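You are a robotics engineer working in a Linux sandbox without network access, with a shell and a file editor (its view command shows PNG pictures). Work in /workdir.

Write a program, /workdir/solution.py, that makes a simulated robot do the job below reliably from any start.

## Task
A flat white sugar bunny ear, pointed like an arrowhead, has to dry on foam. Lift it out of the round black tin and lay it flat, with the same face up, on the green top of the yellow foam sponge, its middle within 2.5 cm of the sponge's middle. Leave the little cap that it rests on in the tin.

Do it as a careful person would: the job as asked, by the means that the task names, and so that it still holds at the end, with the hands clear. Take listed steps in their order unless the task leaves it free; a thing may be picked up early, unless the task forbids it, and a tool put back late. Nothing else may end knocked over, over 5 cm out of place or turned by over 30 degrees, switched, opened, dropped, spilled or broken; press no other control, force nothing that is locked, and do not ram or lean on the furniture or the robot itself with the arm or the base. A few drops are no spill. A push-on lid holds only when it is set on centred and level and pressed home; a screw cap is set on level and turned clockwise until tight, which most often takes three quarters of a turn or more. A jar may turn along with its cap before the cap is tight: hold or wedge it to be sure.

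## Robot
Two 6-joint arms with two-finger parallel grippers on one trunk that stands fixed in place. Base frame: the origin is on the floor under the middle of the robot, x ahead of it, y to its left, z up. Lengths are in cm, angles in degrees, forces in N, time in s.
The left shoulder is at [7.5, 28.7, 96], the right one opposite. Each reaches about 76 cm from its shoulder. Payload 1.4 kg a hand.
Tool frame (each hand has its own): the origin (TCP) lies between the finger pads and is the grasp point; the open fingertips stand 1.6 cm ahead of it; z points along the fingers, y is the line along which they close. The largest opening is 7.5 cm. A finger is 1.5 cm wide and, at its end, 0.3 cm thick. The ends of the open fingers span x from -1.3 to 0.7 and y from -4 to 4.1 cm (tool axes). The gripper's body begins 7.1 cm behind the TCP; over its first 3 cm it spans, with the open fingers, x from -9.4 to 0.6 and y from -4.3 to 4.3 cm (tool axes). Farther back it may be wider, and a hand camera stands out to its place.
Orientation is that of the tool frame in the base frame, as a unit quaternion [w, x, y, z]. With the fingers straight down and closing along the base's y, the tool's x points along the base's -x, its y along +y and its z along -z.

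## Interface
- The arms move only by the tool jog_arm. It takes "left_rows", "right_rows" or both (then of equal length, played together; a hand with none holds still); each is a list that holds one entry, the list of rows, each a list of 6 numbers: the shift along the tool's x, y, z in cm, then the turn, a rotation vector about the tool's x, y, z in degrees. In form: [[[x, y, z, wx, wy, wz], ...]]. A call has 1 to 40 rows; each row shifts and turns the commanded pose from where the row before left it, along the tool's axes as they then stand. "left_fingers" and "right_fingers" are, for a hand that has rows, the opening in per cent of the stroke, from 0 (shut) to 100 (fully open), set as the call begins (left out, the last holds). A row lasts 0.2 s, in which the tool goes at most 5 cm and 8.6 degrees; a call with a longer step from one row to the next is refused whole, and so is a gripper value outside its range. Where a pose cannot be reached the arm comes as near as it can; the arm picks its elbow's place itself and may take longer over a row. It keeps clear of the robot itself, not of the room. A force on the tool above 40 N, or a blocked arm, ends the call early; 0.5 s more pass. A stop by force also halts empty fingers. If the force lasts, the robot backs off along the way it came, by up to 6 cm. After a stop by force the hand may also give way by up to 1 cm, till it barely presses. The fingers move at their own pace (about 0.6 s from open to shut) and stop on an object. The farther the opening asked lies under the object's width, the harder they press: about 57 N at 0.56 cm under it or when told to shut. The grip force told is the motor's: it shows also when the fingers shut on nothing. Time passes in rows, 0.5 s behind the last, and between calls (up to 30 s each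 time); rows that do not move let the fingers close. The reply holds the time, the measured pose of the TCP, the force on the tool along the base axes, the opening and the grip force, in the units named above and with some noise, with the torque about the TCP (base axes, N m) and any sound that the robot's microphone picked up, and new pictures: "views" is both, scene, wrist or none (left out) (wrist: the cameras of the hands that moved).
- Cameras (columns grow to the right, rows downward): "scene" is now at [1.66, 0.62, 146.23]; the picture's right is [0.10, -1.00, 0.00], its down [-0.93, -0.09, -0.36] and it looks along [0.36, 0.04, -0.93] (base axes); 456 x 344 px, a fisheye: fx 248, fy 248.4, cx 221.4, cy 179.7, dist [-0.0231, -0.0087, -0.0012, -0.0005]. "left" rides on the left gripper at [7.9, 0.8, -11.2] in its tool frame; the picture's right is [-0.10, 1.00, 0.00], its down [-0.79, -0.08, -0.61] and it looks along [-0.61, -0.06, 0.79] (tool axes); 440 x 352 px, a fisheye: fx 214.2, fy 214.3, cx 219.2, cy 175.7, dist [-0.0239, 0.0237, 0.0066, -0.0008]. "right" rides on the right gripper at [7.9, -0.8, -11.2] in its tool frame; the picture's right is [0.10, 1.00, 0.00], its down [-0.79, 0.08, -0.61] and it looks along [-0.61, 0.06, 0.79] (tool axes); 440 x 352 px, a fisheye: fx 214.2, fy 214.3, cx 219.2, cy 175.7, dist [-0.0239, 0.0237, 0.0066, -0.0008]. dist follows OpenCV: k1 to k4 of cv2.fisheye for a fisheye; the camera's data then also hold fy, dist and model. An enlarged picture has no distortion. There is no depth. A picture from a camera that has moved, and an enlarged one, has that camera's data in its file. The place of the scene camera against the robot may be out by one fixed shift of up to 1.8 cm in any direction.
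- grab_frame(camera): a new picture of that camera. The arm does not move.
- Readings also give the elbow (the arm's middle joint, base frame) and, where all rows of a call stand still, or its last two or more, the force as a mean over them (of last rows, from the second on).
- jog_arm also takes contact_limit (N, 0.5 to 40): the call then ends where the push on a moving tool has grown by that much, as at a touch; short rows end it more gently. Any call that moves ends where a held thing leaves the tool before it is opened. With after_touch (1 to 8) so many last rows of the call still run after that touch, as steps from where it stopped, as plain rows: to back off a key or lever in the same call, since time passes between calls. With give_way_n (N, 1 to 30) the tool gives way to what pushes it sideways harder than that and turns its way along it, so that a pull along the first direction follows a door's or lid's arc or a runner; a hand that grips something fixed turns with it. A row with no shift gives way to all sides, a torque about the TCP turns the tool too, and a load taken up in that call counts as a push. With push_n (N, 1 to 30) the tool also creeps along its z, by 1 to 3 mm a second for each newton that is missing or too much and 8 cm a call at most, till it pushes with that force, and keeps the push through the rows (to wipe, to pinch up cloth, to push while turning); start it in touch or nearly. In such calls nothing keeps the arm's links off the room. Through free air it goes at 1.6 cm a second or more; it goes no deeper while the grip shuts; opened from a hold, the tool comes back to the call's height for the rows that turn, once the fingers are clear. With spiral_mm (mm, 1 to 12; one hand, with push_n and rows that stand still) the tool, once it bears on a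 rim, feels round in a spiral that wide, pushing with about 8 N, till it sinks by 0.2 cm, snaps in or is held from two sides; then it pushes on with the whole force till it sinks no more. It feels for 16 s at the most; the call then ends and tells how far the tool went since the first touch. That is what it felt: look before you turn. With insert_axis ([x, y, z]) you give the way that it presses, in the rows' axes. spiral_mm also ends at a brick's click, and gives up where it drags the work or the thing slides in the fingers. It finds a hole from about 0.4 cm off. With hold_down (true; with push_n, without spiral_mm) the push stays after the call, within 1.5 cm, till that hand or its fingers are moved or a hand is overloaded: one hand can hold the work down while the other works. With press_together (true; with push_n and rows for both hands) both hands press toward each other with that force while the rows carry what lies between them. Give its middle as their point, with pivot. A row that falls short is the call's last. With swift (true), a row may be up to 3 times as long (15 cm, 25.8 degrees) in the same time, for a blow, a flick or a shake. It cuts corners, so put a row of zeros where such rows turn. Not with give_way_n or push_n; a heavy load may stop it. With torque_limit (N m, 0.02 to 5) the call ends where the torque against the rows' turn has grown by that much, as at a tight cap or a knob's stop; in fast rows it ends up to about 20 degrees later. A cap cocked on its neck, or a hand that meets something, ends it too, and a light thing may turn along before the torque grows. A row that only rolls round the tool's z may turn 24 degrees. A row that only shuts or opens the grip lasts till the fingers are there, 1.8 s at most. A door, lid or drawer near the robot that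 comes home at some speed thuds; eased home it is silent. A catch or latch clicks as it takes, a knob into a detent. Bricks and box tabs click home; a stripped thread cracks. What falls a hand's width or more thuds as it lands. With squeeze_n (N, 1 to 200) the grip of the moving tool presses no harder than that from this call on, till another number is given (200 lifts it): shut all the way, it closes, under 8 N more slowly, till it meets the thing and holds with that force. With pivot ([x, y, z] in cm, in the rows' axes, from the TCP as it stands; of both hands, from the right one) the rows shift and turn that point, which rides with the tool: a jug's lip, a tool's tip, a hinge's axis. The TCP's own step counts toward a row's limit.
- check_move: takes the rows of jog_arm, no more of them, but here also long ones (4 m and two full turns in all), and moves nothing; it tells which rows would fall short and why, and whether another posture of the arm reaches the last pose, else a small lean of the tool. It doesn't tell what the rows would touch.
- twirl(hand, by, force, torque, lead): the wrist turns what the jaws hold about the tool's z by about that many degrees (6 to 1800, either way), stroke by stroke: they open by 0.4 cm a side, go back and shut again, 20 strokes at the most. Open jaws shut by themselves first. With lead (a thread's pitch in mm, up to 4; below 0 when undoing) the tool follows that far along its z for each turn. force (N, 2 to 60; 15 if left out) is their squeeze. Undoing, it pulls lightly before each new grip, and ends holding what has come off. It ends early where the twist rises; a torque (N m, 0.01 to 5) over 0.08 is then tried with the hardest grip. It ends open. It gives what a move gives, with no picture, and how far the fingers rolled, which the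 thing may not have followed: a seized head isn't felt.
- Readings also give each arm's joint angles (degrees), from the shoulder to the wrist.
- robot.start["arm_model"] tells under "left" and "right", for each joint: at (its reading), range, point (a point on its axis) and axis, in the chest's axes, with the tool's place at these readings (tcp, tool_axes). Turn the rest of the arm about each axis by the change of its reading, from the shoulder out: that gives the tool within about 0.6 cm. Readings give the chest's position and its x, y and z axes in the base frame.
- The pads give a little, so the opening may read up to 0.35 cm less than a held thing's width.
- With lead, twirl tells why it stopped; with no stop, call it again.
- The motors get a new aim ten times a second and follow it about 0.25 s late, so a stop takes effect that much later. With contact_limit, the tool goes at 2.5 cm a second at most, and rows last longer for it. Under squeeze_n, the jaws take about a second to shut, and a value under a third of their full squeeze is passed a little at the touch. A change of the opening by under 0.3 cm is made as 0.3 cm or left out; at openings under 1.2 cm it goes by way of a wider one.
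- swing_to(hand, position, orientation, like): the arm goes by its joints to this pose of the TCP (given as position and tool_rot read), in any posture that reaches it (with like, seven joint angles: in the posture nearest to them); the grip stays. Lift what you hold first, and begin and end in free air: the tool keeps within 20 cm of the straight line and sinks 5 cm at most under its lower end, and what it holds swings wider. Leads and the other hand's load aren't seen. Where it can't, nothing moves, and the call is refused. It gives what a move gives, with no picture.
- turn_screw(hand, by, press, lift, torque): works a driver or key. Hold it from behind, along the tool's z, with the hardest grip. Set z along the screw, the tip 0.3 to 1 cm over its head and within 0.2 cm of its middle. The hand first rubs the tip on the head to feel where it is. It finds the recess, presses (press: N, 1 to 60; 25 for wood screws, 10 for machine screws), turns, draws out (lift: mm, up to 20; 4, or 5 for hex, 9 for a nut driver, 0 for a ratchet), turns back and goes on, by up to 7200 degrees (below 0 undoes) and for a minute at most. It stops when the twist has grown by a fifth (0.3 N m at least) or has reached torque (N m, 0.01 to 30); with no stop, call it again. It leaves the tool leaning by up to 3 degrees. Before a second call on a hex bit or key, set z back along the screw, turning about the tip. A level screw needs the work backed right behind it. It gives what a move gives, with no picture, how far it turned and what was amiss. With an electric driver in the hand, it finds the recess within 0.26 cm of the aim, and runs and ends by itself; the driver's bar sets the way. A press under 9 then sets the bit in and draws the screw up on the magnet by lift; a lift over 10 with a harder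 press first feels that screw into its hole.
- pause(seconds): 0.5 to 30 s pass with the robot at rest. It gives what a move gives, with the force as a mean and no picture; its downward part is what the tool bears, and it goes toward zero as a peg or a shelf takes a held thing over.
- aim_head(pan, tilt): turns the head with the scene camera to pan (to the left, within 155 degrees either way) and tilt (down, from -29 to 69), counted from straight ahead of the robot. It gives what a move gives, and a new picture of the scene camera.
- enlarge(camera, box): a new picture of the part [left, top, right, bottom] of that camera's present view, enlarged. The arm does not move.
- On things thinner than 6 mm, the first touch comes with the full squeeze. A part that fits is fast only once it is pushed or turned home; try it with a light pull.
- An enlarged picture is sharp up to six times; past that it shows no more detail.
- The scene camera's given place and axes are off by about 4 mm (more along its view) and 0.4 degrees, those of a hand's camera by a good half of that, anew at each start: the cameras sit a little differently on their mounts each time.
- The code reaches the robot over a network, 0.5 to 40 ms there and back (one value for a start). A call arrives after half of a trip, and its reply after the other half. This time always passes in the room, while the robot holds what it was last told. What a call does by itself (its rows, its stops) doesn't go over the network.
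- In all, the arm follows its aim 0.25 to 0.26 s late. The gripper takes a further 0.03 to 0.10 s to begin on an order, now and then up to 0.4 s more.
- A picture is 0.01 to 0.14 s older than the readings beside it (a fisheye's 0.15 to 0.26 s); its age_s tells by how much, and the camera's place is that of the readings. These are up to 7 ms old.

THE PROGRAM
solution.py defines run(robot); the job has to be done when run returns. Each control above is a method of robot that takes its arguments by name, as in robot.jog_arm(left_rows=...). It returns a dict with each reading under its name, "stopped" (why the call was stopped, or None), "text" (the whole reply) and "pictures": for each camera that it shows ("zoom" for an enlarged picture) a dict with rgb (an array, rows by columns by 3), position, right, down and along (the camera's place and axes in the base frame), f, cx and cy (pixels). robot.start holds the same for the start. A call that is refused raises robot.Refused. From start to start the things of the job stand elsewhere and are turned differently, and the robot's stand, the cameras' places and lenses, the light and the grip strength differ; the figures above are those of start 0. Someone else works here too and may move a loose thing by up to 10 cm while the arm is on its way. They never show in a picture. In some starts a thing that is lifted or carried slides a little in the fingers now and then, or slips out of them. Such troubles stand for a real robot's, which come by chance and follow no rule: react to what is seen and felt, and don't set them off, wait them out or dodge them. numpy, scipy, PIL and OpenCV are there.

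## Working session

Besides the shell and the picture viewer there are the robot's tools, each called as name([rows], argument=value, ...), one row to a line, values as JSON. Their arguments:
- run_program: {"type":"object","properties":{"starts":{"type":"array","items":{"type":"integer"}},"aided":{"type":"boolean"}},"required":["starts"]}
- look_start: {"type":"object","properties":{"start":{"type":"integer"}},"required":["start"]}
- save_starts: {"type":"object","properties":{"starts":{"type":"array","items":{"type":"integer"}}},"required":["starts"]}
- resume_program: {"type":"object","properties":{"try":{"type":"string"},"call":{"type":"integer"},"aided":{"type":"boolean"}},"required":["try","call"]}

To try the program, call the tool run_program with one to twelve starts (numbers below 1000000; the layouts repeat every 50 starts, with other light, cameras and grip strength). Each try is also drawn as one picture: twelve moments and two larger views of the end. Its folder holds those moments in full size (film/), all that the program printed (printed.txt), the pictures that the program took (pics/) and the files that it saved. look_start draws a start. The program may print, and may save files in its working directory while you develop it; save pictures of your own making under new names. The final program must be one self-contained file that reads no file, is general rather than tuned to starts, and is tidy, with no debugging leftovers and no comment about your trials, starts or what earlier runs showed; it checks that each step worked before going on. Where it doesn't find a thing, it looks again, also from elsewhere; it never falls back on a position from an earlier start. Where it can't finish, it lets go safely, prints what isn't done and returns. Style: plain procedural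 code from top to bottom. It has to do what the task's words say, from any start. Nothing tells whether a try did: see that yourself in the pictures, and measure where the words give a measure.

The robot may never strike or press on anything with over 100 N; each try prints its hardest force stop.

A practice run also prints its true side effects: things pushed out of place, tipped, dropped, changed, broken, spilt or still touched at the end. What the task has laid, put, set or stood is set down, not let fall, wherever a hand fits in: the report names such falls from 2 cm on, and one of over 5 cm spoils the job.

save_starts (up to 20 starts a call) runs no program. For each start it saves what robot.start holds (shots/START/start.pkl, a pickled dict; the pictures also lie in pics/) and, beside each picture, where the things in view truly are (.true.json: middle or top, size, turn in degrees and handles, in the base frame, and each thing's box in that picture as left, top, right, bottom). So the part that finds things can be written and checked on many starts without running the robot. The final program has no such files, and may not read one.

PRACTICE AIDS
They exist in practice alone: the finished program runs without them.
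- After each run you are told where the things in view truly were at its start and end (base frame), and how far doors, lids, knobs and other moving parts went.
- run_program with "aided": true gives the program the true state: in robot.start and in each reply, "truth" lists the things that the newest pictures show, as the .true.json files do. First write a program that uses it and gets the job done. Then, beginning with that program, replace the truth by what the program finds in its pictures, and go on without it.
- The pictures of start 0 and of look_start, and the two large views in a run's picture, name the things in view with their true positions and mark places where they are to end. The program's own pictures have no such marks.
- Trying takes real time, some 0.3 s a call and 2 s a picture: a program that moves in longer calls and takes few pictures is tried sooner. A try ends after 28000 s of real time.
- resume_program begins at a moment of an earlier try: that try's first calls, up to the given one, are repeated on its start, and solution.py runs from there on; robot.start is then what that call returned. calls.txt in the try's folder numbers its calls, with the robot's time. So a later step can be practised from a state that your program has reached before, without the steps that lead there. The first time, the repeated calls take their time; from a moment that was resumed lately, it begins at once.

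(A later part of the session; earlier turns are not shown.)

```bash
cd /workdir; sed -n 420,780p solution.py
```

```text
def see_fingertip(robot, hand, side):
    """Where one open finger shows on the tool's plane through TIP: (y of its back, z of its end)."""
    step = 0.008
    y, z = np.meshgrid(side * (STROKE / 2 + np.arange(-0.8, 1.6, step)), np.arange(3.4, -1.4, -step))
    tip, axes = true_pose(hand)
    pic = close_up(robot, hand, tip + axes @ ([TIP[0], side * STROKE / 2, 1.0] - hand['tip']))
    tip, axes = true_pose(hand)
    grey = sample(pic, tip + (np.stack([0 * y + TIP[0], y, z], -1) - hand['tip']) @ axes.T).mean(-1)
    dark, light = np.percentile(grey, [3, 70])
    count, labels, stats, _ = cv2.connectedComponentsWithStats((grey < (dark + light) / 2).astype(np.uint8))
    if count < 2 or light < 2 * dark + 20:
        return None
    finger = labels == 1 + np.argmax(stats[1:, cv2.CC_STAT_AREA])
    end = np.argmax(finger.sum(1) >= 5)
    rows = np.arange(end + round(0.3 / step), end + round(1.3 / step))
    if end < 5 or rows[-1] >= len(finger):
        return None
    back = y[0, -1 - np.argmax(finger[rows, ::-1], 1)]
    if np.std(back - np.polyval(np.polyfit(rows, back, 1), rows)) > 0.01:
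        return None
    return np.array([back.mean(), z[end, 0]])


def locate_fingertips(robot, hand):
    """Measure the fingertips' place before the hand's camera, against the bright room."""
    for yaw, tilt in ((0, 68), (25, 70), (-20, 65), (15, 80), (-10, 55)):
        if hand['tip_seen']:
            break
        move(robot, hand, np.array([44, 42 * hand['side'], 103]),
             tool_axes(np.radians(yaw) * hand['side'], np.radians(tilt)), step=4.0)
        set_fingers(robot, hand, STROKE)
        ends = [see_fingertip(robot, hand, side) for side in (-1, 1)]
        if ends[0] is not None and ends[1] is not None:
            seen = np.array([TIP[0], *(ends[0] + ends[1]) / 2])
            tip = hand['eye'] + (seen - hand['eye']) * TIP_SPAN / (ends[1][0] - ends[0][0])
            if np.linalg.norm(tip - TIP) < 1.4:
                hand['tip'], hand['tip_seen'] = tip, True
    return hand['tip_seen']


# ---------------------------------------------------------------- moving a hand

def jog(robot, hand, rows, **options):
    """Play rows and let the hand come to rest; False if the call ended early."""
    name = hand['name']
    try:
        reply = robot.jog_arm(**{name + '_rows': [rows + [[0.0] * 6] * 2]}, **options)
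    except robot.Refused as reason:
        print('A move of the', name, 'hand was refused:', reason)
        hand['aim'] = hand['read']
        return False
    hand['read'], hand['width'] = read_pose(reply, name), reply[name + '_gripper_width']
    if reply['stopped'] or 'out of reach' in reply['text']:
        print('The', name, 'hand stopped early:', reply['stopped'] or 'out of reach')
        hand['aim'] = hand['read']
        return False
    return True


def posture(hand, position, axes):
    """The arm at a read pose: (shoulder to wrist in cm, then the elbow's and the wrist's bend and its roll)."""
    wrist = position + axes @ WRIST - hand['pivot']
    out = heading(np.arctan2(wrist[1], wrist[0]))
    lean = np.arctan2(axes[:, 2] @ out, -axes[2, 2])
    ahead = wrist @ out - hand['shoulder_out'] - WRIST_LINK * np.sin(lean)
    over = wrist[2] + WRIST_LINK * np.cos(lean)
    span = np.hypot(ahead, over)
    elbow = np.arccos(np.clip((span ** 2 - FOREARM ** 2 - UPPER_ARM ** 2) / (2 * UPPER_ARM * FOREARM), -1, 1))
    forearm = np.arctan2(over, ahead) - np.arctan2(UPPER_ARM * np.sin(elbow), FOREARM + UPPER_ARM * np.cos(elbow))
    return span, *np.degrees([elbow, np.pi / 2 + forearm - lean, wrist_roll(hand, wrist + hand['pivot'], axes)])


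def aim_at(robot, hand, position, axes, step):
    """Shift the commanded pose along a straight line, by at most step cm a row.

    Rows are shorter where the elbow has to turn fast, or the shoulder would lag and the hand dip."""
    start, now = hand['aim']
    shift, turn = position - start, Rotation.from_matrix(now.T @ axes).as_rotvec()
    parts = np.linspace(0, 1, 31)
    elbows = [posture(hand, start + shift * part, now @ turn_by(turn * part))[1] for part in parts]
    least = max(np.linalg.norm(shift) / step, np.degrees(np.linalg.norm(turn)) / (2 * step), 0.9)
    clock = np.r_[0, np.cumsum(np.maximum(np.abs(np.diff(elbows)) / (1 + step), least * parts[1]))]
    rows = []
    for share in np.diff(np.interp(np.linspace(0, clock[-1], int(clock[-1]) + 2), clock, parts)):
        rows.append(np.r_[now.T @ shift * share, np.degrees(turn) * share].tolist())
        now = now @ turn_by(turn * share)
    hand['aim'] = position, axes
    return all(jog(robot, hand, rows[i:i + 38]) for i in range(0, len(rows), 38))


def move(robot, hand, tip, axes, step=3.0):
    """Send the fingertips to a pose; they stop up to a centimetre short of it."""
    return aim_at(robot, hand, *pose_to_read(hand, tip, axes), step)


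def note_bump(hand):
    print('Something holds the', hand['name'], 'hand up.')
    hand['bumps'] += 1


def nudge(robot, hand, tip):
    """Add what the fingertips lack of a place to the command, which makes up for the arm's lag."""
    aim, axes = hand['aim']
    lack = hand['frame'] @ (tip - true_pose(hand)[0])
    if (aim - hand['read'][0]) @ lack > 2.2 * np.linalg.norm(lack):
        note_bump(hand)
        return False
    return aim_at(robot, hand, aim + lack, axes, 0.5)


def set_fingers(robot, hand, width, squeeze=200):
    options = {hand['name'] + '_fingers': 100 * width / STROKE, 'squeeze_n': squeeze}
    return jog(robot, hand, [[0.0] * 6] * 3, **options)


def rise(robot, hand, step=2.0):
    """Bring the fingertips straight up, clear of the tin's rim."""
    tip, axes = true_pose(hand)
    return tip[2] > CARRY_Z - 1 or move(robot, hand, above(hand, tip, axes, CARRY_Z + 0.8), axes, step)


def ease(robot, hand, toward):
    """Go to a high pose on a bearing from the shoulder where all joints are far from their ends."""
    tip = np.array([*(hand['pivot'] + 46 * heading(toward))[:2], RIM_Z + 14])
    return move(robot, hand, tip, tool_axes(toward, np.radians(55)), 3.5)


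def travel(robot, hand, tip, axes, step):
    """Move above the things: straight, or else by way of an easy pose."""
    if move(robot, hand, tip, axes, step):
        return True
    ease(robot, hand, bearing(hand, true_pose(hand)[0]))
    return move(robot, hand, tip, axes, step)


def park(robot, hand):
    """Take the hand up and away to its side, out of the scene camera's view of the table."""
    for _ in range(4):
        rise(robot, hand)
        there = true_pose(hand)[0][2] > RIM_Z + 1 and travel(
            robot, hand, np.array([27, 46 * hand['side'], 100]), tool_axes(0, np.radians(15)), 4.0)
        if there and np.linalg.norm(hand['aim'][0] - hand['read'][0]) < 1.8:
            return
        hand['aim'] = hand['read']      # the command is not where it was thought to be, so start from the hand


# ---------------------------------------------------------------- choosing poses

def slack(hand, tip, axes):
    """How far the arm stays from its limits at a pose; three degrees count as a centimetre."""
    span, _, bend, roll = posture(hand, *pose_to_read(hand, tip, axes))
    return min(UPPER_ARM + FOREARM - span, span - 15, (BEND_LIMIT - bend) / 3, (ROLL_LIMIT - abs(roll)) / 3)


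def to_wall(points, tin):
    beside = np.abs(apart(points, tin) - TIN_RADIUS + TIN_WALL / 2) - TIN_WALL / 2
    return np.hypot(np.maximum(beside, 0), np.maximum(points[:, 2] - RIM_Z, 0))


def to_sponge(points, sponge):
    local = (points - sponge[:3]) @ turn_by(sponge[3] * UP)
    return np.linalg.norm(np.maximum(np.c_[np.abs(local[:, :2]) - SPONGE_SIZE / 2, local[:, 2]], 0), axis=1)


def clearance(tip, axes, scene):
    """How far the hand stays from the tin and the sponge, and its camera from the table."""
    balls, radii = tip + (HAND_BALLS[:, :3] - TIP) @ axes.T, HAND_BALLS[:, 3]
    gaps = to_wall(balls, scene['tin'])
    if tip[2] < SPONGE_TOP_Z - 1.5:
        gaps = np.minimum(gaps, to_sponge(balls, scene['sponge']))
    return min((gaps - radii).min(), balls[0, 2] - radii[0] - TABLE_Z)


def in_sight(ear, eye, scene):
    """Whether a camera at eye sees the ear past the tin and the sponge."""
    line = np.linspace(ear[:3] + EAR_THICKNESS * UP, eye, 50)[3:]
    return to_wall(line, scene['tin']).min() > 0.25 and to_sponge(line, scene['sponge']).min() > 0.2


def above(hand, tip, axes, z):
    """The place at the level z on the way up from tip, drawn in where the arm's reach is short."""
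    top = np.array([*tip[:2], z])
    return top - heading(bearing(hand, tip)) * np.clip(2.5 - slack(hand, top, axes), 0, 0.35 * abs(z - tip[2]))


def tightness(hand, tip, axes, scene):
    """A cost that grows as a pose, or the way up from it, nears the arm's limits or a thing."""
    reach = slack(hand, tip, axes)
    room = clearance(tip, axes, scene) if reach > 0.7 else -1
    if room > -0.4:
        top = above(hand, tip, axes, CARRY_Z)
        reach = min(reach, slack(hand, top, axes))
        room = min(room, *(clearance(tip + (top - tip) * part, axes, scene) for part in (0.3, 0.6)))
    if reach < 0.7 or room < -0.4:
        return np.inf
    return 5 / reach ** 2 + 2.6 / max(room, 0.25) ** 2 + 100 * max(0.25 - room, 0)


def grip(ear, yaw, tilt, depth):
    """Where the fingertips' corners go to have the ear in the middle of the pads, and the width they meet."""
    rim = outline(ear, EAR_RIM)
    across = rim @ heading(yaw + np.pi / 2)
    touch = rim[[across.argmin(), across.argmax()]].mean(0)
    sunk, slope = touch[2] - rim[:, 2].min() + EAR_THICKNESS / 2 + depth, max(abs(np.tan(tilt)), 0.01)
    behind = (min(sunk / slope, 1.3) - sunk * slope) / 2 * heading(yaw)
    if tilt < 0:    # leant backward, the far corners are the lowest
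        behind = -behind - FINGER_WIDTH * tool_axes(yaw, tilt)[:, 0]
    return touch - sunk * UP - behind, np.ptp(across)


def cap_in_way(tip, yaw, width, cap):
    """How deep the fingertips' path cuts into the bare cap."""
    path = np.array([tip + ahead * heading(yaw) + side * (width / 2 + out) * heading(yaw + np.pi / 2)
                     for ahead in (0, 0.7, 1.4) for side in (-1, 1) for out in (0, 0.9)])
    return 0 if cap is None else max(0, CAP_RADIUS + 0.4 - apart(path, cap).min())


def grasp_styles(raised):
    """Grasps to choose from: (cost, turn of the hand from the ear's yaw, tilt, cant), in degrees.

    The cap is wider than the ear but shorter, so on the cap the ear is taken by its two ends, and there
    is room to cant the hand for more reach.  Off a flat top it is best taken by its long sides."""
    if raised:
        return [((skew / 7) ** 2 + ((tilt - 20) / 12) ** 2 + (cant / 8) ** 2, ends + skew, tilt, cant)
                for ends in (90, 270) for skew in range(-16, 17, 8)
                for tilt in np.arange(0, 46, 2.5) for cant in range(-10, 11, 5)]
    turns = ([(abs(skew) / 8, sides + skew) for sides in (0, 180) for skew in range(-45, 46, 15)]
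             + [(3 + abs(skew) / 8, ends + skew) for ends in (90, 270) for skew in range(-24, 25, 8)])
    return [(cost + ((tilt - 10) / 12) ** 2 + abs(tilt) / 8 * (60 < turn % 180 < 120), turn, tilt, 0)
            for cost, turn in turns for tilt in np.arange(-20, 46, 2.5)]


def grasp_options(hand, ear, scene):
    """The grasps that this hand has reach and room for: (cost, turn, tilt, cant); one that missed costs more."""
    options = []
    for cost, *angles in grasp_styles(raised=scene['depth'] == DEEP):
        turn, tilt, cant = np.radians(angles)
        tip, width = grip(ear, ear[3] + turn, tilt, scene['depth'])
        axes = tool_axes(ear[3] + turn, tilt, cant)
        cost += tightness(hand, tip, axes, scene)
        if cost < np.inf:
            eye = tip + axes @ (hand['eye'] - TIP)
            cost += sum(2 * (not in_sight(ear, eye + height * UP, scene)) for height in (0, 1, 2, 4, 7, 12))
            cost += 8 * cap_in_way(tip, ear[3] + turn, width, scene['cap'])
            for place, used in hand['tried']:
                if apart(place, ear) < 2 and np.trace(axes.T @ used) > 2.75:
                    cost = 1.5 * cost + 2
            options.append((cost, turn, tilt, cant))
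    return options


def lay_options(hand, spot, scene):
    """Ways to bring the ear to a spot, or a little short of it: (cost, place, yaw, tilt)."""
    toward = bearing(hand, spot[:3])
    options = []
    for short in (0, 0.6):
        place = spot[:3] - short * heading(toward)
        for swing in range(-60, 61, 15):
            for tilt in np.radians(np.arange(8, 63, 3)):
                yaw = toward + np.radians(swing)
                cost = tightness(hand, place, tool_axes(yaw, tilt), scene)
                if cost < np.inf:
                    options.append((cost + (swing / 40) ** 2 + 4 * short ** 2, place, yaw, tilt))
        if len(options) > 12:
            break
    return options


def best_lay(lays, grasp_tilt):
    """The cheapest way to lay an ear that was taken at grasp_tilt, and its cost; tipping it costs."""
    costs = [lay[0] + (np.degrees(lay[3] - grasp_tilt) / 14) ** 2
             if abs(lay[3] - grasp_tilt) < np.radians(43) else np.inf for lay in lays]
    return (min(costs), lays[np.argmin(costs)]) if costs else (np.inf, None)


def best_grasp(hand, ear, scene):
    """This hand's cheapest grasp, counting the way on to the sponge or else to the relay: (cost, turn, tilt, cant)."""
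    grasps, lays = grasp_options(hand, ear, scene), lay_options(hand, scene['sponge'], scene)
    detour = np.inf if scene['relay'] is None or apart(scene['relay'], ear) < 3 else DETOUR
    onward = {tilt: min(best_lay(lays, tilt)[0] / 2, detour) for tilt in {grasp[2] for grasp in grasps}}
    return min([(cost + onward[tilt], turn, tilt, cant) for cost, turn, tilt, cant in grasps],
               default=(np.inf, 0, 0, 0))


def best_hand(hands, scene):
    """The hand for the ear's next move, or None."""
    costs = [best_grasp(hand, scene['ear'], scene)[0] for hand in hands]
    return hands[np.argmin(costs)] if min(costs) < np.inf else None


def relay_spot(hands, scene):
    """A bare spot on the table where one hand can leave the ear for the other, or None."""
    spots = [spot for spot in scene['bare'] if apart(spot, scene['tin']) > TIN_RADIUS + 6
             and apart(spot, scene['sponge']) > 11]
    return min(spots, default=None, key=lambda spot: max(apart(spot, hand['pivot']) for hand in hands)
               + 0.2 * apart(spot, scene['ear']))


# ---------------------------------------------------------------- the steps of the job

def find_ear(scene, pics, leeway):
    """Look for the ear in pictures and set it on the level of what it lies on."""
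    fits = [(*fit_ear(pic, shape, CAP_TOP_Z, leeway), pic) for shape in (PINK_INSET, EAR_RIM) for pic in pics]
    score, ear, pic = max(fits, key=lambda fit: fit[0])
    if score < 0.76:
        return
    pixel = project(pic, ear[:3])
    on_cap = scene['cap'] is None or apart(on_level(pic, pixel, CAP_TOP_Z), scene['cap']) < 1.8
    level = CAP_TOP_Z if on_cap else TIN_FLOOR_Z
    ray = np.array([on_level(pic, pixel, z) for z in np.linspace(SPONGE_TOP_Z, TABLE_Z + 1, 9)])
    if to_sponge(ray, scene['sponge']).min() < 0.3:
        level = SPONGE_TOP_Z
    elif apart(on_level(pic, pixel, level), scene['tin']) > TIN_RADIUS:
        level = TABLE_Z
    scene.update(ear=np.r_[on_level(pic, pixel, level), ear[3], 0, 0], pink_up=shows_pink(pic, ear),
                 depth=DEEP if level == CAP_TOP_Z else SHALLOW)


def look_over_table(robot, pan, tilt):
    """What the scene camera shows of the table and the things; None without the tin or the sponge."""
    lens = robot.aim_head(pan=pan, tilt=tilt)['pictures']['scene']
    pics = [enlarge_at(robot, 'scene', lens, [48, y, TABLE_Z], 75) for y in (-27, 0, 27)]
    tin, sponge, view = find_tin(pics), find_sponge(pics), top_view(pics, TABLE_Z)
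    if tin is None or sponge is None:
        print('The', 'tin' if tin is None else 'sponge', 'is not seen.')
        return None
    scene = {'tin': tin, 'sponge': sponge, 'cap': find_cap(pics, tin), 'ear': None,
             'grain': grain_marks(view), 'bare': bare_spots(view)}
    find_ear(scene, pics, FAR_OFF)
    return scene


def look_by_hand(robot, hand, scene):
    """Look into the places that the tin and the sponge hide from the scene camera."""
    for thing, back in ((scene['tin'], 8), (scene['sponge'], 0), (scene['tin'], -8)):
        toward = bearing(hand, thing[:3])
        for roll in (-87, 87):
            axes = tool_axes(toward, np.radians(35)) @ turn_by(np.radians(roll) * UP)
            eye = np.array([*thing[:2], CARRY_Z + 15]) - back * heading(toward)
            tip = eye + axes @ (hand['tip'] - hand['eye'])
            if scene['ear'] is None and slack(hand, tip, axes) > 1 and move(robot, hand, tip, axes, 4.0):
                pic = locate_hand(robot, hand, scene)
                if pic is not None:
                    find_ear(scene, [pic], LYING)
    park(robot, hand)


def survey(robot, hands):
    """Take the hands away and find the things, with the head and then the hands; None if one is missing."""
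    for hand in hands:
        park(robot, hand)
    scene = None
    for pan, tilt in ((0, 55), (14, 64), (-14, 46)):
        seen = look_over_table(robot, pan, tilt)
        scene = scene if seen is None else seen
        if scene is not None and scene['ear'] is not None:
            break
    if scene is None:
        return None
    for hand in hands:
        locate_hand(robot, hand, scene)
```

```bash
cd /workdir; sed -n 780,1100p solution.py
```

```text
        locate_hand(robot, hand, scene)
        if scene['ear'] is None:
            look_by_hand(robot, hand, scene)
    return None if scene['ear'] is None else dict(scene, relay=relay_spot(hands, scene))


def vantage(hand, tip, axes, ear, yaw, scene):
    """The fingertips' place, shifted ahead as far as the hand's camera needs to see all of the ear."""
    near_side = ear[:3] - heading(yaw)
    for ahead in range(0, 13, 3):
        view = tip + ahead * heading(yaw)
        if slack(hand, view, axes) > 0.5 and in_sight(near_side, view + axes @ (hand['eye'] - TIP), scene):
            return view
    return tip


def approach(robot, hand, scene):
    """Come down over the ear in stages, looking at each; gives (ear, turn, tilt) or None."""
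    ear = scene['ear']
    _, turn, tilt, cant = best_grasp(hand, ear, scene)
    seen_close = False
    for stage, z in enumerate((CARRY_Z + 2, CARRY_Z + 1, ear[2] + 6, ear[2] + 3)):
        axes = tool_axes(ear[3] + turn, tilt, cant)
        tip, width = grip(ear, ear[3] + turn, tilt, scene['depth'])
        goal = above(hand, tip, axes, z)
        if stage == 0:
            goal = vantage(hand, goal, axes, ear, ear[3] + turn, scene)
        if not (travel if stage < 2 else move)(robot, hand, goal, axes, 3.0):
            return None
        if stage >= 2 and true_pose(hand)[0][2] > z + 2:
            note_bump(hand)
            return None
        if stage == 0:
            locate_hand(robot, hand, scene)
        elif stage == 1:
            set_fingers(robot, hand, width + 1.3)
        pic = close_up(robot, hand, ear[:3])
        score, seen = fit_ear(pic, PINK_INSET, ear[2], LYING)
        if score < 0.6:
            score, seen = fit_ear(pic, EAR_RIM, ear[2], LYING)
        if score < 0.45 or np.linalg.norm(seen[:3] - ear[:3]) > 2.5:
            may_be_hidden = stage in (1, 2) or seen_close or not in_sight(ear, pic['position'], scene)
            if scene['depth'] == DEEP or not may_be_hidden:
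                print('The ear is not where it was seen.')
                return None
            continue
        seen_close = stage >= 2
        scene['pink_up'] |= shows_pink(pic, seen)
        if score < 0.62:
            continue
        hand['shift'] = hand['shift'] + ear[:3] - seen[:3]
        turn += np.pi * round((ear[3] - seen[3]) / np.pi)
        ear = np.r_[ear[:3], seen[3:]]
        if stage == 0:
            cost, turn, tilt, cant = best_grasp(hand, ear, scene)
            if cost == np.inf:
                return None
    return ear, turn, tilt


def track(robot, hand, ear, leeway, within):
    """The ear's pose as the hand's camera now shows its pink inset near the given pose, or None."""
    score, seen = fit_ear(close_up(robot, hand, ear[:3]), PINK_INSET, ear[2], leeway)
    return seen if score > 0.6 and np.linalg.norm(seen[:3] - ear[:3]) < within else None


def pinch(robot, hand, ear, yaw, tilt, depth, leeway):
    """Lower the fingertips on either side of the ear and shut them.

    Gives the ear's mid-level rim about the fingertips, in tool axes, or None."""
    for height in (1.4, 1.1, 1.1, 1.1, 0.5, 0, -0.1, -0.1):
        tip = true_pose(hand)[0]
        goal, width = grip(ear, yaw, tilt, depth)
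        if height == 1.1 and apart(goal, tip) < 0.2:
            continue
        if height < 0 and tip[2] < goal[2] + 0.12:
            break
        goal[2] = min(goal[2] + height, tip[2] - 0.35 * (height == 0))
        if height < 1.4:    # a stretched arm overshoots small sideways steps
            goal[:2] = tip[:2] + 0.6 * (goal - tip)[:2]
        if not nudge(robot, hand, goal):
            return None
        seen = track(robot, hand, ear, leeway, 0.7)
        ear = ear if seen is None else seen
    if seen is None and ear[2] < CAP_TOP_Z - 0.5:    # the height is not sure, so go on down to the hard top
        for _ in range(2):
            nudge(robot, hand, true_pose(hand)[0] - 0.25 * UP)
    set_fingers(robot, hand, 0, SQUEEZE)
    for _ in range(5):
        if hand['width'] > width + 0.05:    # the fingertips bear too hard on the top to slide over it
            nudge(robot, hand, true_pose(hand)[0] + 0.2 * UP)
    if not (1.8 < hand['width'] < 2.4 or 2.9 < hand['width'] < 3.7):    # its sides or its ends, but not the cap
        print('The fingers did not close on the ear alone.')
        return None
    tip, axes = true_pose(hand)
    rim = (outline(ear, (*EAR_RIM[:2], EAR_THICKNESS / 2)) - tip) @ axes
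    return rim - [0, rim[:, 1].mean(), 0]


def holding(hand):
    return hand['width'] > 1.2


def lift(robot, hand):
    """Raise the held ear clear of the tin's rim; False if it stays behind or does not get that high."""
    tip, axes = true_pose(hand)
    nudge(robot, hand, above(hand, tip, axes, tip[2] + 3.2))
    if holding(hand):
        move(robot, hand, above(hand, tip, axes, CARRY_Z), axes, 2.0)
    return holding(hand) and true_pose(hand)[0][2] > RIM_Z + 1.5


def take_over(robot, hand, ear, yaw):
    """Come up to the ear that the other hand holds and pinch it between that hand's fingers."""
    for height in (8, 5, 3):
        tip, width = grip(ear, yaw, TAKER_TILT, DEEP)
        if not move(robot, hand, tip + height * UP, tool_axes(yaw, TAKER_TILT)):
            return None
        if height == 8:
            set_fingers(robot, hand, width + 1.3)
        ear = track(robot, hand, ear, HELD, 3.0)
        if ear is None:
            print('The pink face does not show on the other side.')
            return None
    return pinch(robot, hand, ear, yaw, TAKER_TILT, DEEP, HELD)


def turn_over(robot, giver, taker, rim, tilt):
    """Hold the ear up on edge and let the other hand take it from its pink side; gives its rim there."""
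    side = taker['side']
    swing, quarter = turn_by(np.radians(15) * side * UP), turn_by([side * np.pi / 2, 0, 0])
    ease(robot, taker, np.radians(20) * side)
    ease(robot, giver, np.radians(30) * side)
    taken = None
    meeting = np.array([45, 20 * side, RIM_Z + 11])
    if move(robot, giver, meeting, swing @ quarter @ tool_axes(0, tilt)) and holding(giver):
        taker['frame'] = swing @ quarter.T
        tip, axes = true_pose(giver)
        points = (tip + rim @ axes.T) @ taker['frame']
        middle = points.mean(0)
        ear = np.r_[middle - EAR_THICKNESS / 2 * UP, np.arctan2(*(points[0] - middle)[1::-1]), 0, 0]
        taken = take_over(robot, taker, ear, side * np.pi / 2)
        taker['frame'] = np.eye(3)
    empty, full = (taker, giver) if taken is None else (giver, taker)
    set_fingers(robot, empty, 5.0)
    tip, axes = true_pose(empty)
    move(robot, empty, tip - axes[:, 2] * max(0, 7 - np.linalg.norm(tip - true_pose(full)[0])), axes, 1.5)
    ease(robot, empty, np.radians(20) * empty['side'])
    park(robot, empty)
    ease(robot, full, np.radians(30) * empty['side'])
    return taken


def sponge_as_seen(pic, sponge):
    """The sponge's pose from a hand's picture: the known one if the picture fits it, None if it shows none."""
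    if pic is None or pic['position'][2] < SPONGE_TOP_Z + 6:
        return None
    top = to_sponge(map_grid(SPONGE_TOP_Z).reshape(-1, 3), sponge) < 0.01
    if np.mean(greenness([pic], SPONGE_TOP_Z).ravel()[top] > 0.05) > 0.8:    # seen aslant, the green is pale
        return sponge
    seen = find_sponge([pic])
    if seen is None or apart(seen, sponge) > 12:
        return None
    slant = apart(pic['position'], seen) / (pic['position'][2] - SPONGE_TOP_Z)
    return seen if apart(seen, sponge) > 1 + 0.7 * slant else sponge    # a grazing view is less sure


def follow_sponge(robot, hand, scene, low):
    """Check the sponge's place from the hand, or else with the head; True if the hand has to come again."""
    sponge = sponge_as_seen(locate_hand(robot, hand, scene), scene['sponge'])
    if sponge is None and not low and not scene.get('looked again'):
        scene['looked again'] = True
        ease(robot, hand, np.radians(20) * hand['side'])
        seen = look_over_table(robot, 0, 55)
        if seen is not None:
            scene['sponge'][:] = seen['sponge']
        return True
    if sponge is None or sponge is scene['sponge']:
        return False
    scene['sponge'][:] = sponge
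    return True


def set_down(robot, hand, goal):
    """Sink in ever shorter steps and let the ear go just short of the goal; pressing would shove the sponge."""
    nudge(robot, hand, np.r_[goal[:2], min(goal[2] + 2, true_pose(hand)[0][2])])
    for _ in range(8):
        tip = true_pose(hand)[0]
        gap = tip[2] - goal[2]
        if gap < 0.55 or not holding(hand) or not nudge(robot, hand, tip - max(0.4 * gap, 0.25) * UP):
            break
    if not holding(hand) or true_pose(hand)[0][2] > goal[2] + 1.5:
        rise(robot, hand)
        return False
    set_fingers(robot, hand, hand['width'] + 1.6)
    return True


def way_down(hand, hover, axes, scene):
    """A bare place beside the sponge from which the hand can cross to hover on its level, or else hover itself.

    An ear that slips while it is over the sponge then has only a short way to fall."""
    start = true_pose(hand)[0]
    places = [np.r_[spot[:2], hover[2]] for spot in scene['bare']
              if 7 < apart(spot, hover) < 13 and apart(spot, start) < apart(hover, start) + 1]
    for place in sorted(places, key=lambda place: apart(place, start) + 1.5 * apart(place, hover)):
        path = [above(hand, place, axes, CARRY_Z), *np.linspace(place, hover, 4, endpoint=False)]
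        if all(clearance(tip, axes, scene) > 2 and slack(hand, tip, axes) > 1 for tip in path):
            return place
    return hover


def lay(robot, hand, scene, spot, rim, grasp_tilt):
    """Carry the ear to the spot and set it down there; False if that did not work."""
    low = False
    for _ in range(10):
        cost, way = best_lay(lay_options(hand, spot, scene), grasp_tilt)
        if cost == np.inf:
            return False
        _, place, yaw, tilt = way
        axes = tool_axes(yaw, tilt)
        about = rim @ axes.T
        goal = place - [*about.mean(0)[:2], min(about[:, 2].min() - EAR_THICKNESS / 2, 0)]
        hover = above(hand, goal, axes, goal[2] + 2.5)
        if not low:
            beside = way_down(hand, hover, axes, scene) if spot is scene['sponge'] else hover
            there = travel(robot, hand, above(hand, beside, axes, CARRY_Z), axes, 2.5)
        else:
            there = apart(beside, hover) < 3 or move(robot, hand, beside, axes, 2.5)
            there = there and move(robot, hand, hover, axes, 2.0)
        if not holding(hand):
            return False
        if spot is not scene['sponge']:
            locate_hand(robot, hand, scene)
        elif follow_sponge(robot, hand, scene, low):
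            there = False
        if there and low:
            return set_down(robot, hand, goal)
        low = there
        if not there:
            rise(robot, hand)
    return False


def put_back(robot, hand, tip, axes):
    """Return the held ear to the pose that it was taken from."""
    if true_pose(hand)[0][2] > RIM_Z + 1.5:
        travel(robot, hand, above(hand, tip, axes, CARRY_Z), axes, 2.5)
    move(robot, hand, above(hand, tip, axes, tip[2] + 2.5), axes, 2.0)
    set_down(robot, hand, tip)


def move_ear(robot, hands, scene):
    """Take the ear one move toward lying pink face up on the sponge; True if it was set down."""
    hand = best_hand(hands, scene)
    if hand is None:
        print('Neither hand can get at the ear.')
        return False
    other = hands[1] if hand is hands[0] else hands[0]
    way = approach(robot, hand, scene) if locate_fingertips(robot, hand) else None
    hand['tried'].append((scene['ear'], true_pose(hand)[1]))
    if way is None:
        return False
    ear, turn, tilt = way
    spots = [spot for spot in (scene['sponge'], scene['relay']) if spot is not None]
    face_down = not scene['pink_up'] and scene['depth'] != DEEP
    if face_down and (abs(np.sin(turn)) > 0.6 or tilt < 0) and len(spots) > 1 and apart(spots[1], ear) > 3:
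        spots, face_down = spots[::-1], False   # turning it over needs a square grip, so first bring it into the open
    if face_down:
        locate_fingertips(robot, other)
    rim = pinch(robot, hand, ear, ear[3] + turn, tilt, scene['depth'], LYING)
    taken_from = true_pose(hand)
    if rim is not None and lift(robot, hand):
        taken = turn_over(robot, hand, other, rim, tilt) if face_down else None
        if taken is not None:
            hand, rim, tilt = other, taken, TAKER_TILT
        for spot in spots:
            if holding(hand) and lay(robot, hand, scene, spot, rim, tilt):
                return True
    if rim is not None and holding(hand):
        print('The ear cannot be carried on and is put back.')
        put_back(robot, hand, *taken_from)
    set_fingers(robot, hand, 4.7)
    return False


def pink_face_up(robot, hands, scene):
    """Whether the pink face is up, as it was in the tin; a hand looks closely if the head does not see it."""
    hand = None if scene['pink_up'] else best_hand(hands, scene)
    if hand is not None:
        approach(robot, hand, scene)
        park(robot, hand)
    return scene['pink_up']


def run(robot):
    hands = [new_hand(robot.start, name) for name in ('left', 'right')]
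    just_laid, laid_at, near_enough = False, None, WELL_CENTRED
    for attempts_left in range(ATTEMPTS, -1, -1):
        scene = survey(robot, hands)
        if scene is None:
            print('Not done: the ear, the tin or the sponge could not be found.')
            return
        if just_laid:
            laid_at = scene['ear']
        laid = laid_at is not None and apart(laid_at, scene['ear']) < 0.4       # set down, and not fallen since
        off_middle = apart(scene['ear'], scene['sponge'])
        if laid and off_middle < near_enough and pink_face_up(robot, hands, scene):
            print('Done: the ear lies pink face up on the sponge, %.1f cm from its middle.' % off_middle)
            if scene['cap'] is None:
                print('Not confirmed: the cap could not be seen in the tin.')
            return
        if laid and off_middle < CENTRED:       # one more try to better it
            near_enough = CENTRED
        if attempts_left == 0 or sum(hand['bumps'] for hand in hands) > 3:    # more bumps would shove things about
            break
        just_laid = move_ear(robot, hands, scene)
    print('Not done: the ear has not been laid face up on the middle of the sponge.')
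```

```bash
cd /workdir; cp solution.py dev/final_v12.py; ls runs/082_start2232; cat runs/082_start2232/log.txt | cut -c1-260 | head -70
```

```text
calls.txt
film
film.png
log.txt
pics
printed.txt
shots.pkl
solution.py
      parked True [0.46 0.27 0.39]
      parked True [-0.09  0.04  0.02]
      tin score 0.55 0.22
      ear scores [1. 1. 0. 1. 1. 0.]
      pink 0.152 False
   scene tin [ 50.24 -15.08  83.5 ] sponge [57.3  18.29 79.2   1.11] ear [ 50.45 -15.05  77.5    6.28   0.     0.  ] True
      located left 418 [-1.    0.23 -0.34] [ 0.94 -1.48  1.99] tip [26.1  46.21 99.23]
      located right 47 [-0.28  0.57 -0.28] [-0.86  1.03  2.46] tip [ 26.66 -44.82  99.68]
   plan [40.88 -0.32 76.  ] [16.47  4.49]
      tips right 0 68 [0.27 0.37 1.64]
      arrived [-0.04  0.02  0.34]
      NOT located 40 26
   approach 89.0 [ 49.94 -14.13  77.37   6.28   0.     0.  ] 1.0
      pink 0.208 False
   grasp right 4.51 [90. 25.  0.] slack 8.0
      arrived [-0.05  0.11 -0.05]
   approach 88.0 [ 50.51 -15.06  77.56   6.28  -0.     0.  ] 1.0
      pink 0.214 False
      arrived [0.36 0.15 1.05]
   approach 83.5 [ 50.46 -15.05  77.37   6.28   0.     0.01] 1.0
      pink 0.191 False
      arrived [0.26 0.15 0.74]
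   approach 80.5 [ 50.51 -15.07  77.5    6.27   0.     0.01] 1.0
      pink 0.187 False
         lead 0.75 2.91
      see [ 50.54 -15.21  77.46   6.26   0.     0.02] 1.0 w 4.81 tip-ear [-0.03 -0.31  0.89]
         lead 0.75 1.0
      see [ 50.55 -15.23  77.43   6.26   0.     0.02] 1.0 w 4.81 tip-ear [-0.05 -0.32 -0.15]
         lead 0.68 0.46
      see [ 50.58 -15.27  77.44   6.25   0.     0.02] 1.0 w 4.81 tip-ear [-0.13 -0.36 -0.65]
      see [ 50.39 -15.26  77.45   6.24   0.     0.02] 1.0 w 3.4 tip-ear [-0.01 -0.41 -0.81]
         lead -0.47 3.2
   lifted 3.4
   risen 3.4 [ 50.44 -15.56  86.4 ]
Dropped at 0.22 [52.75 -4.34 86.92]
      parked True [0.11 0.03 0.07]
      parked True [-0.19 -0.05  0.08]
      tin score 0.53 0.22
      ear scores [0.65 0.86 0.   0.89 0.83 0.  ]
      pink 0.12 False
   scene tin [ 50.12 -14.96  83.5 ] sponge [57.3  18.31 79.2   1.08] ear [ 50.85 -10.24  76.4    4.58   0.     0.  ] True
      located left 482 [-1.14  0.3  -0.35] [ 0.93 -1.56  1.74] tip [26.8  46.09 99.94]
      located right 48 [-0.14  0.29 -0.29] [-1.02  1.47  2.42] tip [ 26.89 -45.25  99.7 ]
   plan [40.88 -0.32 76.  ] [ inf 12.9]
      arrived [ 0.18 -0.14  0.4 ]
      NOT located 45 27
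   approach 89.0 [50.2  -9.42 76.25  4.59 -0.   -0.  ] 1.0
      pink 0.208 False
   grasp right 13.23 [180.  25.   0.] slack 7.4
      arrived [ 0.08 -0.23 -0.37]
   approach 88.0 [ 50.91 -10.23  76.39   4.59  -0.    -0.  ] 1.0
      pink 0.206 False
      arrived [0.27 0.03 0.98]
   approach 82.4 [ 50.92 -10.28  76.37   4.6   -0.01  -0.  ] 1.0
      pink 0.207 False
      arrived [0.26 0.16 0.76]
   approach 79.4 [ 50.92 -10.22  76.36   4.6   -0.01  -0.  ] 1.0
      pink 0.2 False
         lead 0.77 2.43
      see [ 50.9  -10.31  76.44   4.6   -0.01  -0.  ] 0.75 w 3.51 tip-ear [0.19 0.42 1.33]
         lead 0.91 0.32
      see [ 50.94 -10.32  76.42   4.6   -0.01  -0.  ] 0.74 w 3.51 tip-ear [-0.01  0.34  0.98]
         lead 0.65 0.54
      see [ 50.94 -10.37  76.4    4.6   -0.01  -0.  ] 0.74 w 3.51 tip-ear [0.02 0.36 0.47]
         lead 0.68 0.53
      see [ 51.   -10.41  76.38   4.6   -0.02  -0.  ] 0.75 w 3.51 tip-ear [-0.01  0.34  0.18]
         lead 0.87 0.34
      see [ 51.   -10.46  76.37   4.6   -0.01  -0.  ] 0.74 w 3.51 tip-ear [0.   0.36 0.16]
         lead 1.19 0.32
      see [ 51.   -10.46  76.35   4.6   -0.01  -0.  ] 0.74 w 3.51 tip-ear [0.   0.36 0.16]
```

View /workdir/runs/082_start2232/film.png

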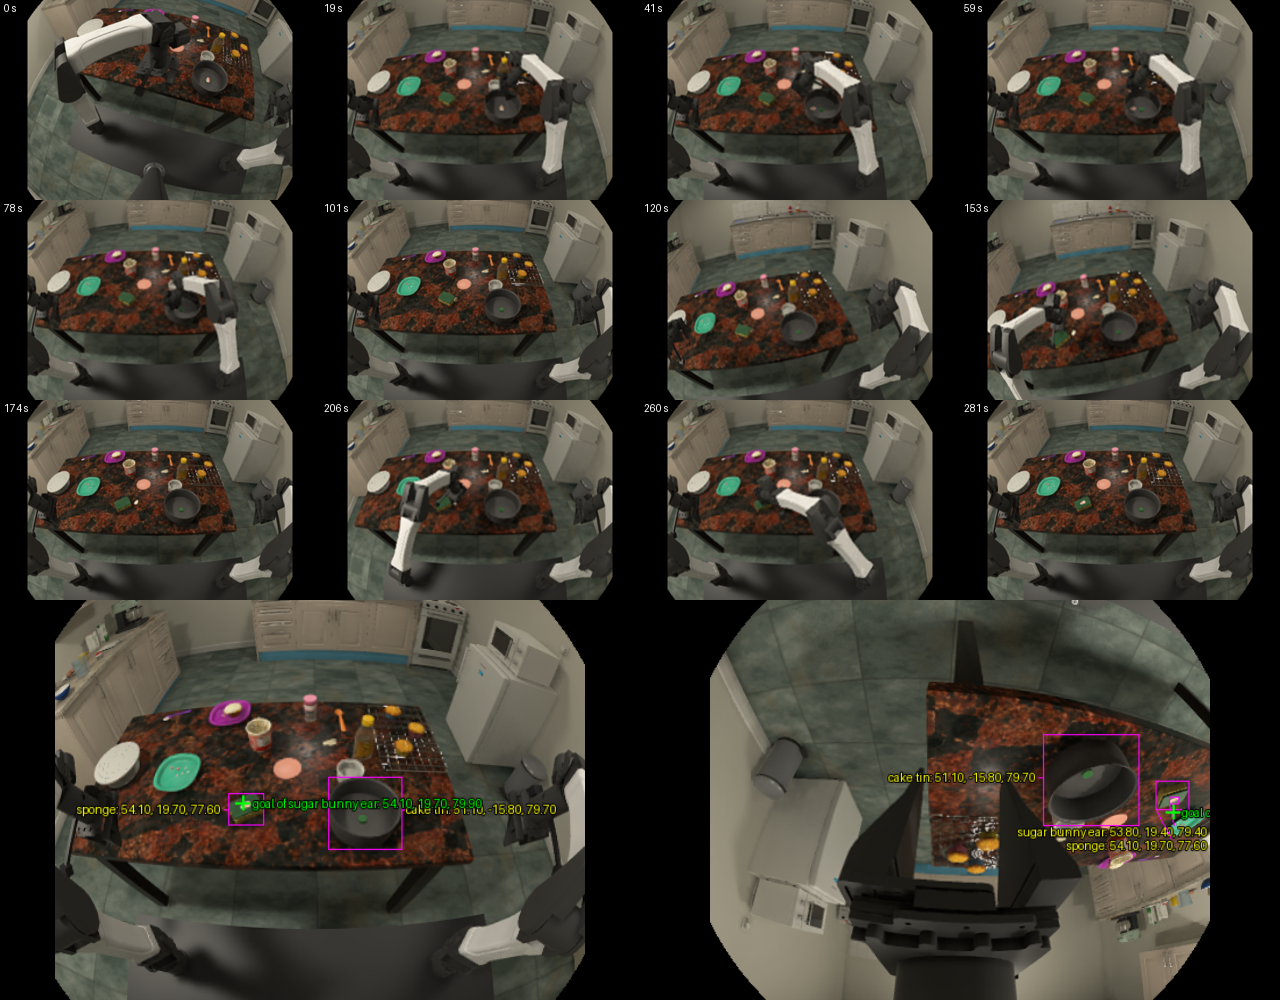

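```bash
cd /workdir; cat runs/082_start2232/log.txt | cut -c1-300 | sed -n 70,150p
```

```text
      see [ 51.   -10.46  76.35   4.6   -0.01  -0.  ] 0.74 w 3.51 tip-ear [0.   0.36 0.16]
      see [ 50.81 -10.34  76.32   4.64  -0.01  -0.  ] 0.68 w 2.05 tip-ear [0.01 0.41 0.16]
         lead -1.43 3.2
   lifted 2.05
   risen 2.05 [ 50.73 -10.05  85.98]
   lay 7.01 [57.3  18.31 79.2 ] [43.28 56.  ]
   beside [-2.69 -6.83  0.  ] 4.5 6.0
The right hand stopped early: stopped in row 11 (right hand): the held thing left the tool; the commanded pose is now the measured one
       ['t: 85.9', "right joints allow a turn about the tool's z of: [120.0, -110.0]", 'heard: thud', 'stopped in row 11 (right hand): the held thing left the tool; the commanded pose is now the measured one'] [39.2, 45.4, 0.0, 78.3, -0.5, 86.5, -5.8] tip [54.2  10.47 87.63] slack 7.986343551019303 
      parked True [ 0.1  -0.05 -0.03]
      parked True [ 0.19 -0.24 -0.08]
      tin score 0.55 0.22
      ear scores [0.42 0.4  0.   0.72 0.65 0.75]
   scene tin [ 50.24 -14.96  83.5 ] sponge [57.22 18.33 79.2   1.11] ear None None
      tin score 0.55 0.2
      ear scores [0.36 0.4  0.   0.43 0.65 0.64]
   scene tin [ 50.12 -14.84  83.5 ] sponge [57.12 18.41 79.2   1.11] ear None None
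      tin score 0.56 0.27
      ear scores [0.38 0.   0.29 0.46 0.64 0.88]
      pink 0.054 False
   scene tin [ 50.36 -15.2   83.5 ] sponge [57.46 18.15 79.2   1.08] ear [57.86 12.82 76.    2.96  0.    0.  ] True
      located left 533 [-0.99  0.26 -0.3 ] [ 0.9  -1.54  1.82] tip [ 27.09  46.02 100.09]
      located right 50 [ 0.08  0.08 -0.25] [-1.02  1.64  2.42] tip [ 26.58 -45.19  99.89]
   plan [40.88 -0.32 76.  ] [ 82.39 125.92]
      tips left 0 68 [0.46 0.2  1.56]
      arrived [0.11 0.12 0.34]
      located left 787 [-1.07  0.33 -0.05] [ 0.02 -1.13  2.18] tip [53.62 15.21 89.49]
   approach 89.0 None 0
      arrived [0.27 0.24 0.39]
   approach 88.0 None 0
      arrived [-0.04  0.34  0.53]
   approach 82.0 None 0
      arrived [0.23 0.31 0.56]
   approach 79.0 None 0
         lead 0.48 2.35
      see None 0 w 4.59 tip-ear [0.07 0.47 1.37]
         lead 0.57 0.9
      see None 0 w 4.59 tip-ear [0.34 0.26 0.97]
         lead 1.11 1.03
      see None 0 w 4.59 tip-ear [ 0.17  0.21 -0.01]
         lead 1.0 0.25
      feel [0.01 0.08 0.03]
         lead 1.29 0.25
      feel [0.01 0.07 0.02]
      see [61.35 11.42 76.73  3.07  0.    0.  ] 0.39 w 2.0 tip-ear [-0.51  0.01 -0.14]
         lead -1.27 3.39
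   lifted 1.62
   risen 1.62 [53.86 13.99 85.98]
   lay 0.32 [57.46 18.15 79.2 ] [-12.97  29.  ]
   beside [-6.87 -3.13  0.  ] 11.8 11.8
      located left 363 [-1.11  0.36 -0.04] [ 0.02 -1.57  1.76] tip [50.7  15.15 86.56]
      share 1.0 None
      sponge [57.46 18.15 79.2   1.08] w 1.62
   lay 0.33 [57.46 18.15 79.2 ] [-12.97  29.  ]
   sunk [-6.52 -3.02  3.08]
   crossed [ 0.07 -0.07  2.85]
      located left 367 [-1.21  0.04  0.05] [ 0.11 -1.57  1.99] tip [57.33 17.82 82.07]
      share 0.98 None
      sponge [57.46 18.15 79.2   1.08] w 1.62
         lead 0.26 0.94
      down [ 0.16 -0.14  2.69] 1.62
         lead 0.96 1.08
      down [ 0.17 -0.07  1.41] 1.62
         lead 0.75 0.56
      down [ 0.31 -0.1   1.  ] 1.62
         lead 0.9 0.4
      down [ 0.33 -0.08  0.61] 1.62
         lead 0.91 0.25
      down [ 0.26 -0.09  0.22] 1.62
      parked True [0.01 0.09 0.13]
      parked True [ 0.17 -0.22  0.02]
      tin score 0.54 0.22
      ear scores [0.36 0.47 0.33 0.56 0.96 0.96]
      pink -0.011 False
   scene tin [ 50.12 -14.96  83.5 ] sponge [53.2  20.13 79.2   2.09] ear [55.85 12.16 76.    5.85  0.    0.  ] False
      located left 440 [-1.1   0.24 -0.37] [ 0.86 -1.49  2.  ] tip [27.26 45.92 99.48]
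      located right 48 [-0.16  0.39 -0.38] [-1.05  1.39  2.42] tip [ 26.68 -45.59  99.87]
   plan [40.88 -0.32 76.  ] [ 4.44 21.05]
      arrived [0.1  0.39 0.37]
      located left 1157 [-1.23  0.49 -0.12] [-0.   -1.54  1.77] tip [52.33 14.5  89.59]
   approach 89.0 [55.88 12.07 76.05  5.82  0.04 -0.  ] 1.0
```

```bash
cd /workdir; grep -n "" runs/082_start2232/calls.txt | cut -c1-170 | awk -F: '$1>=118 && $1<=175' | head -70; ls runs/082_start2232/pics | grep -v json | tr '\n' ' ' | cut -c1-2500
```

```text
118:118 152.7 s grab_frame
119:119 154.9 s jog_arm
120:120 157.4 s jog_arm
121:121 157.4 s grab_frame
122:122 159.4 s jog_arm
123:123 160.9 s jog_arm
124:124 162.2 s jog_arm
125:125 163.3 s jog_arm
126:126 164.4 s jog_arm
127:127 166.1 s jog_arm
128:128 168.1 s jog_arm
129:129 171.6 s jog_arm
130:130 172.7 s jog_arm
131:131 173.9 s aim_head
132:132 173.9 s enlarge
133:133 173.9 s enlarge
134:134 173.9 s enlarge
135:135 178.7 s grab_frame
136:136 179.1 s grab_frame
137:137 184.7 s jog_arm
138:138 184.7 s grab_frame
139:139 185.1 s enlarge
140:140 186.5 s jog_arm
141:141 188.0 s jog_arm
142:142 188.0 s enlarge
143:143 189.7 s jog_arm
144:144 189.7 s enlarge
145:145 191.1 s jog_arm
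146:146 191.1 s enlarge
147:147 193.3 s jog_arm
148:148 193.3 s enlarge
149:149 194.7 s jog_arm
150:150 194.7 s enlarge
151:151 196.0 s jog_arm
152:152 196.0 s enlarge
153:153 197.2 s jog_arm
154:154 197.2 s enlarge
155:155 198.4 s jog_arm
156:156 198.4 s enlarge
157:157 199.5 s jog_arm
158:158 200.7 s jog_arm
159:159 203.0 s jog_arm
160:160 203.0 s enlarge
161:161 205.8 s jog_arm
162:162 207.8 s jog_arm
163:163 210.1 s jog_arm
164:164 213.8 s jog_arm
165:165 217.9 s jog_arm
166:166 223.4 s jog_arm
167:167 224.9 s jog_arm
168:168 225.0 s enlarge
169:169 226.4 s jog_arm
170:170 226.4 s enlarge
171:171 227.6 s jog_arm
172:172 227.6 s enlarge
173:173 229.4 s jog_arm
174:174 229.4 s enlarge
175:175 230.9 s jog_arm
000_left.png 000_right.png 000_scene.png 003_scene.png 004_zoom.png 005_zoom.png 006_zoom.png 007_left.png 008_right.png 012_zoom.png 013_zoom.png 016_right.png 017_zoom.png 020_zoom.png 023_zoom.png 025_zoom.png 027_zoom.png 030_zoom.png 032_zoom.png 034_zoom.png 046_scene.png 047_zoom.png 048_zoom.png 049_zoom.png 050_left.png 051_right.png 054_right.png 055_zoom.png 058_zoom.png 061_zoom.png 063_zoom.png 065_zoom.png 067_zoom.png 070_zoom.png 072_zoom.png 074_zoom.png 076_zoom.png 079_zoom.png 091_scene.png 092_zoom.png 093_zoom.png 094_zoom.png 095_scene.png 096_zoom.png 097_zoom.png 098_zoom.png 099_scene.png 100_zoom.png 101_zoom.png 102_zoom.png 103_left.png 104_right.png 108_zoom.png 109_zoom.png 112_left.png 113_zoom.png 116_zoom.png 118_zoom.png 120_zoom.png 123_zoom.png 125_zoom.png 127_zoom.png 132_zoom.png 137_left.png 140_left.png 152_scene.png 153_zoom.png 154_zoom.png 155_zoom.png 156_left.png 157_right.png 160_left.png 161_zoom.png 164_zoom.png 166_zoom.png 168_zoom.png 170_zoom.png 173_zoom.png 175_zoom.png 177_zoom.png 179_zoom.png 183_zoom.png 193_zoom.png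 195_zoom.png 197_zoom.png 200_zoom.png 202_zoom.png 204_zoom.png 206_zoom.png 214_right.png 218_right.png 228_scene.png 229_zoom.png 230_zoom.png 231_zoom.png 232_left.png 233_right.png 
```

```bash
cd /workdir; python - <<'E'
import cv2, numpy as np
d='runs/082_start2232/pics/'
ims=[cv2.resize(cv2.imread(d+n),(520,416)) for n in ('132_zoom.png','137_left.png','140_left.png','156_left.png','160_left.png','155_zoom.png')]
cv2.imwrite('dev/look2232.png',np.vstack([np.hstack(ims[:3]),np.hstack(ims[3:])]))
E
```

```text
(no output)
```

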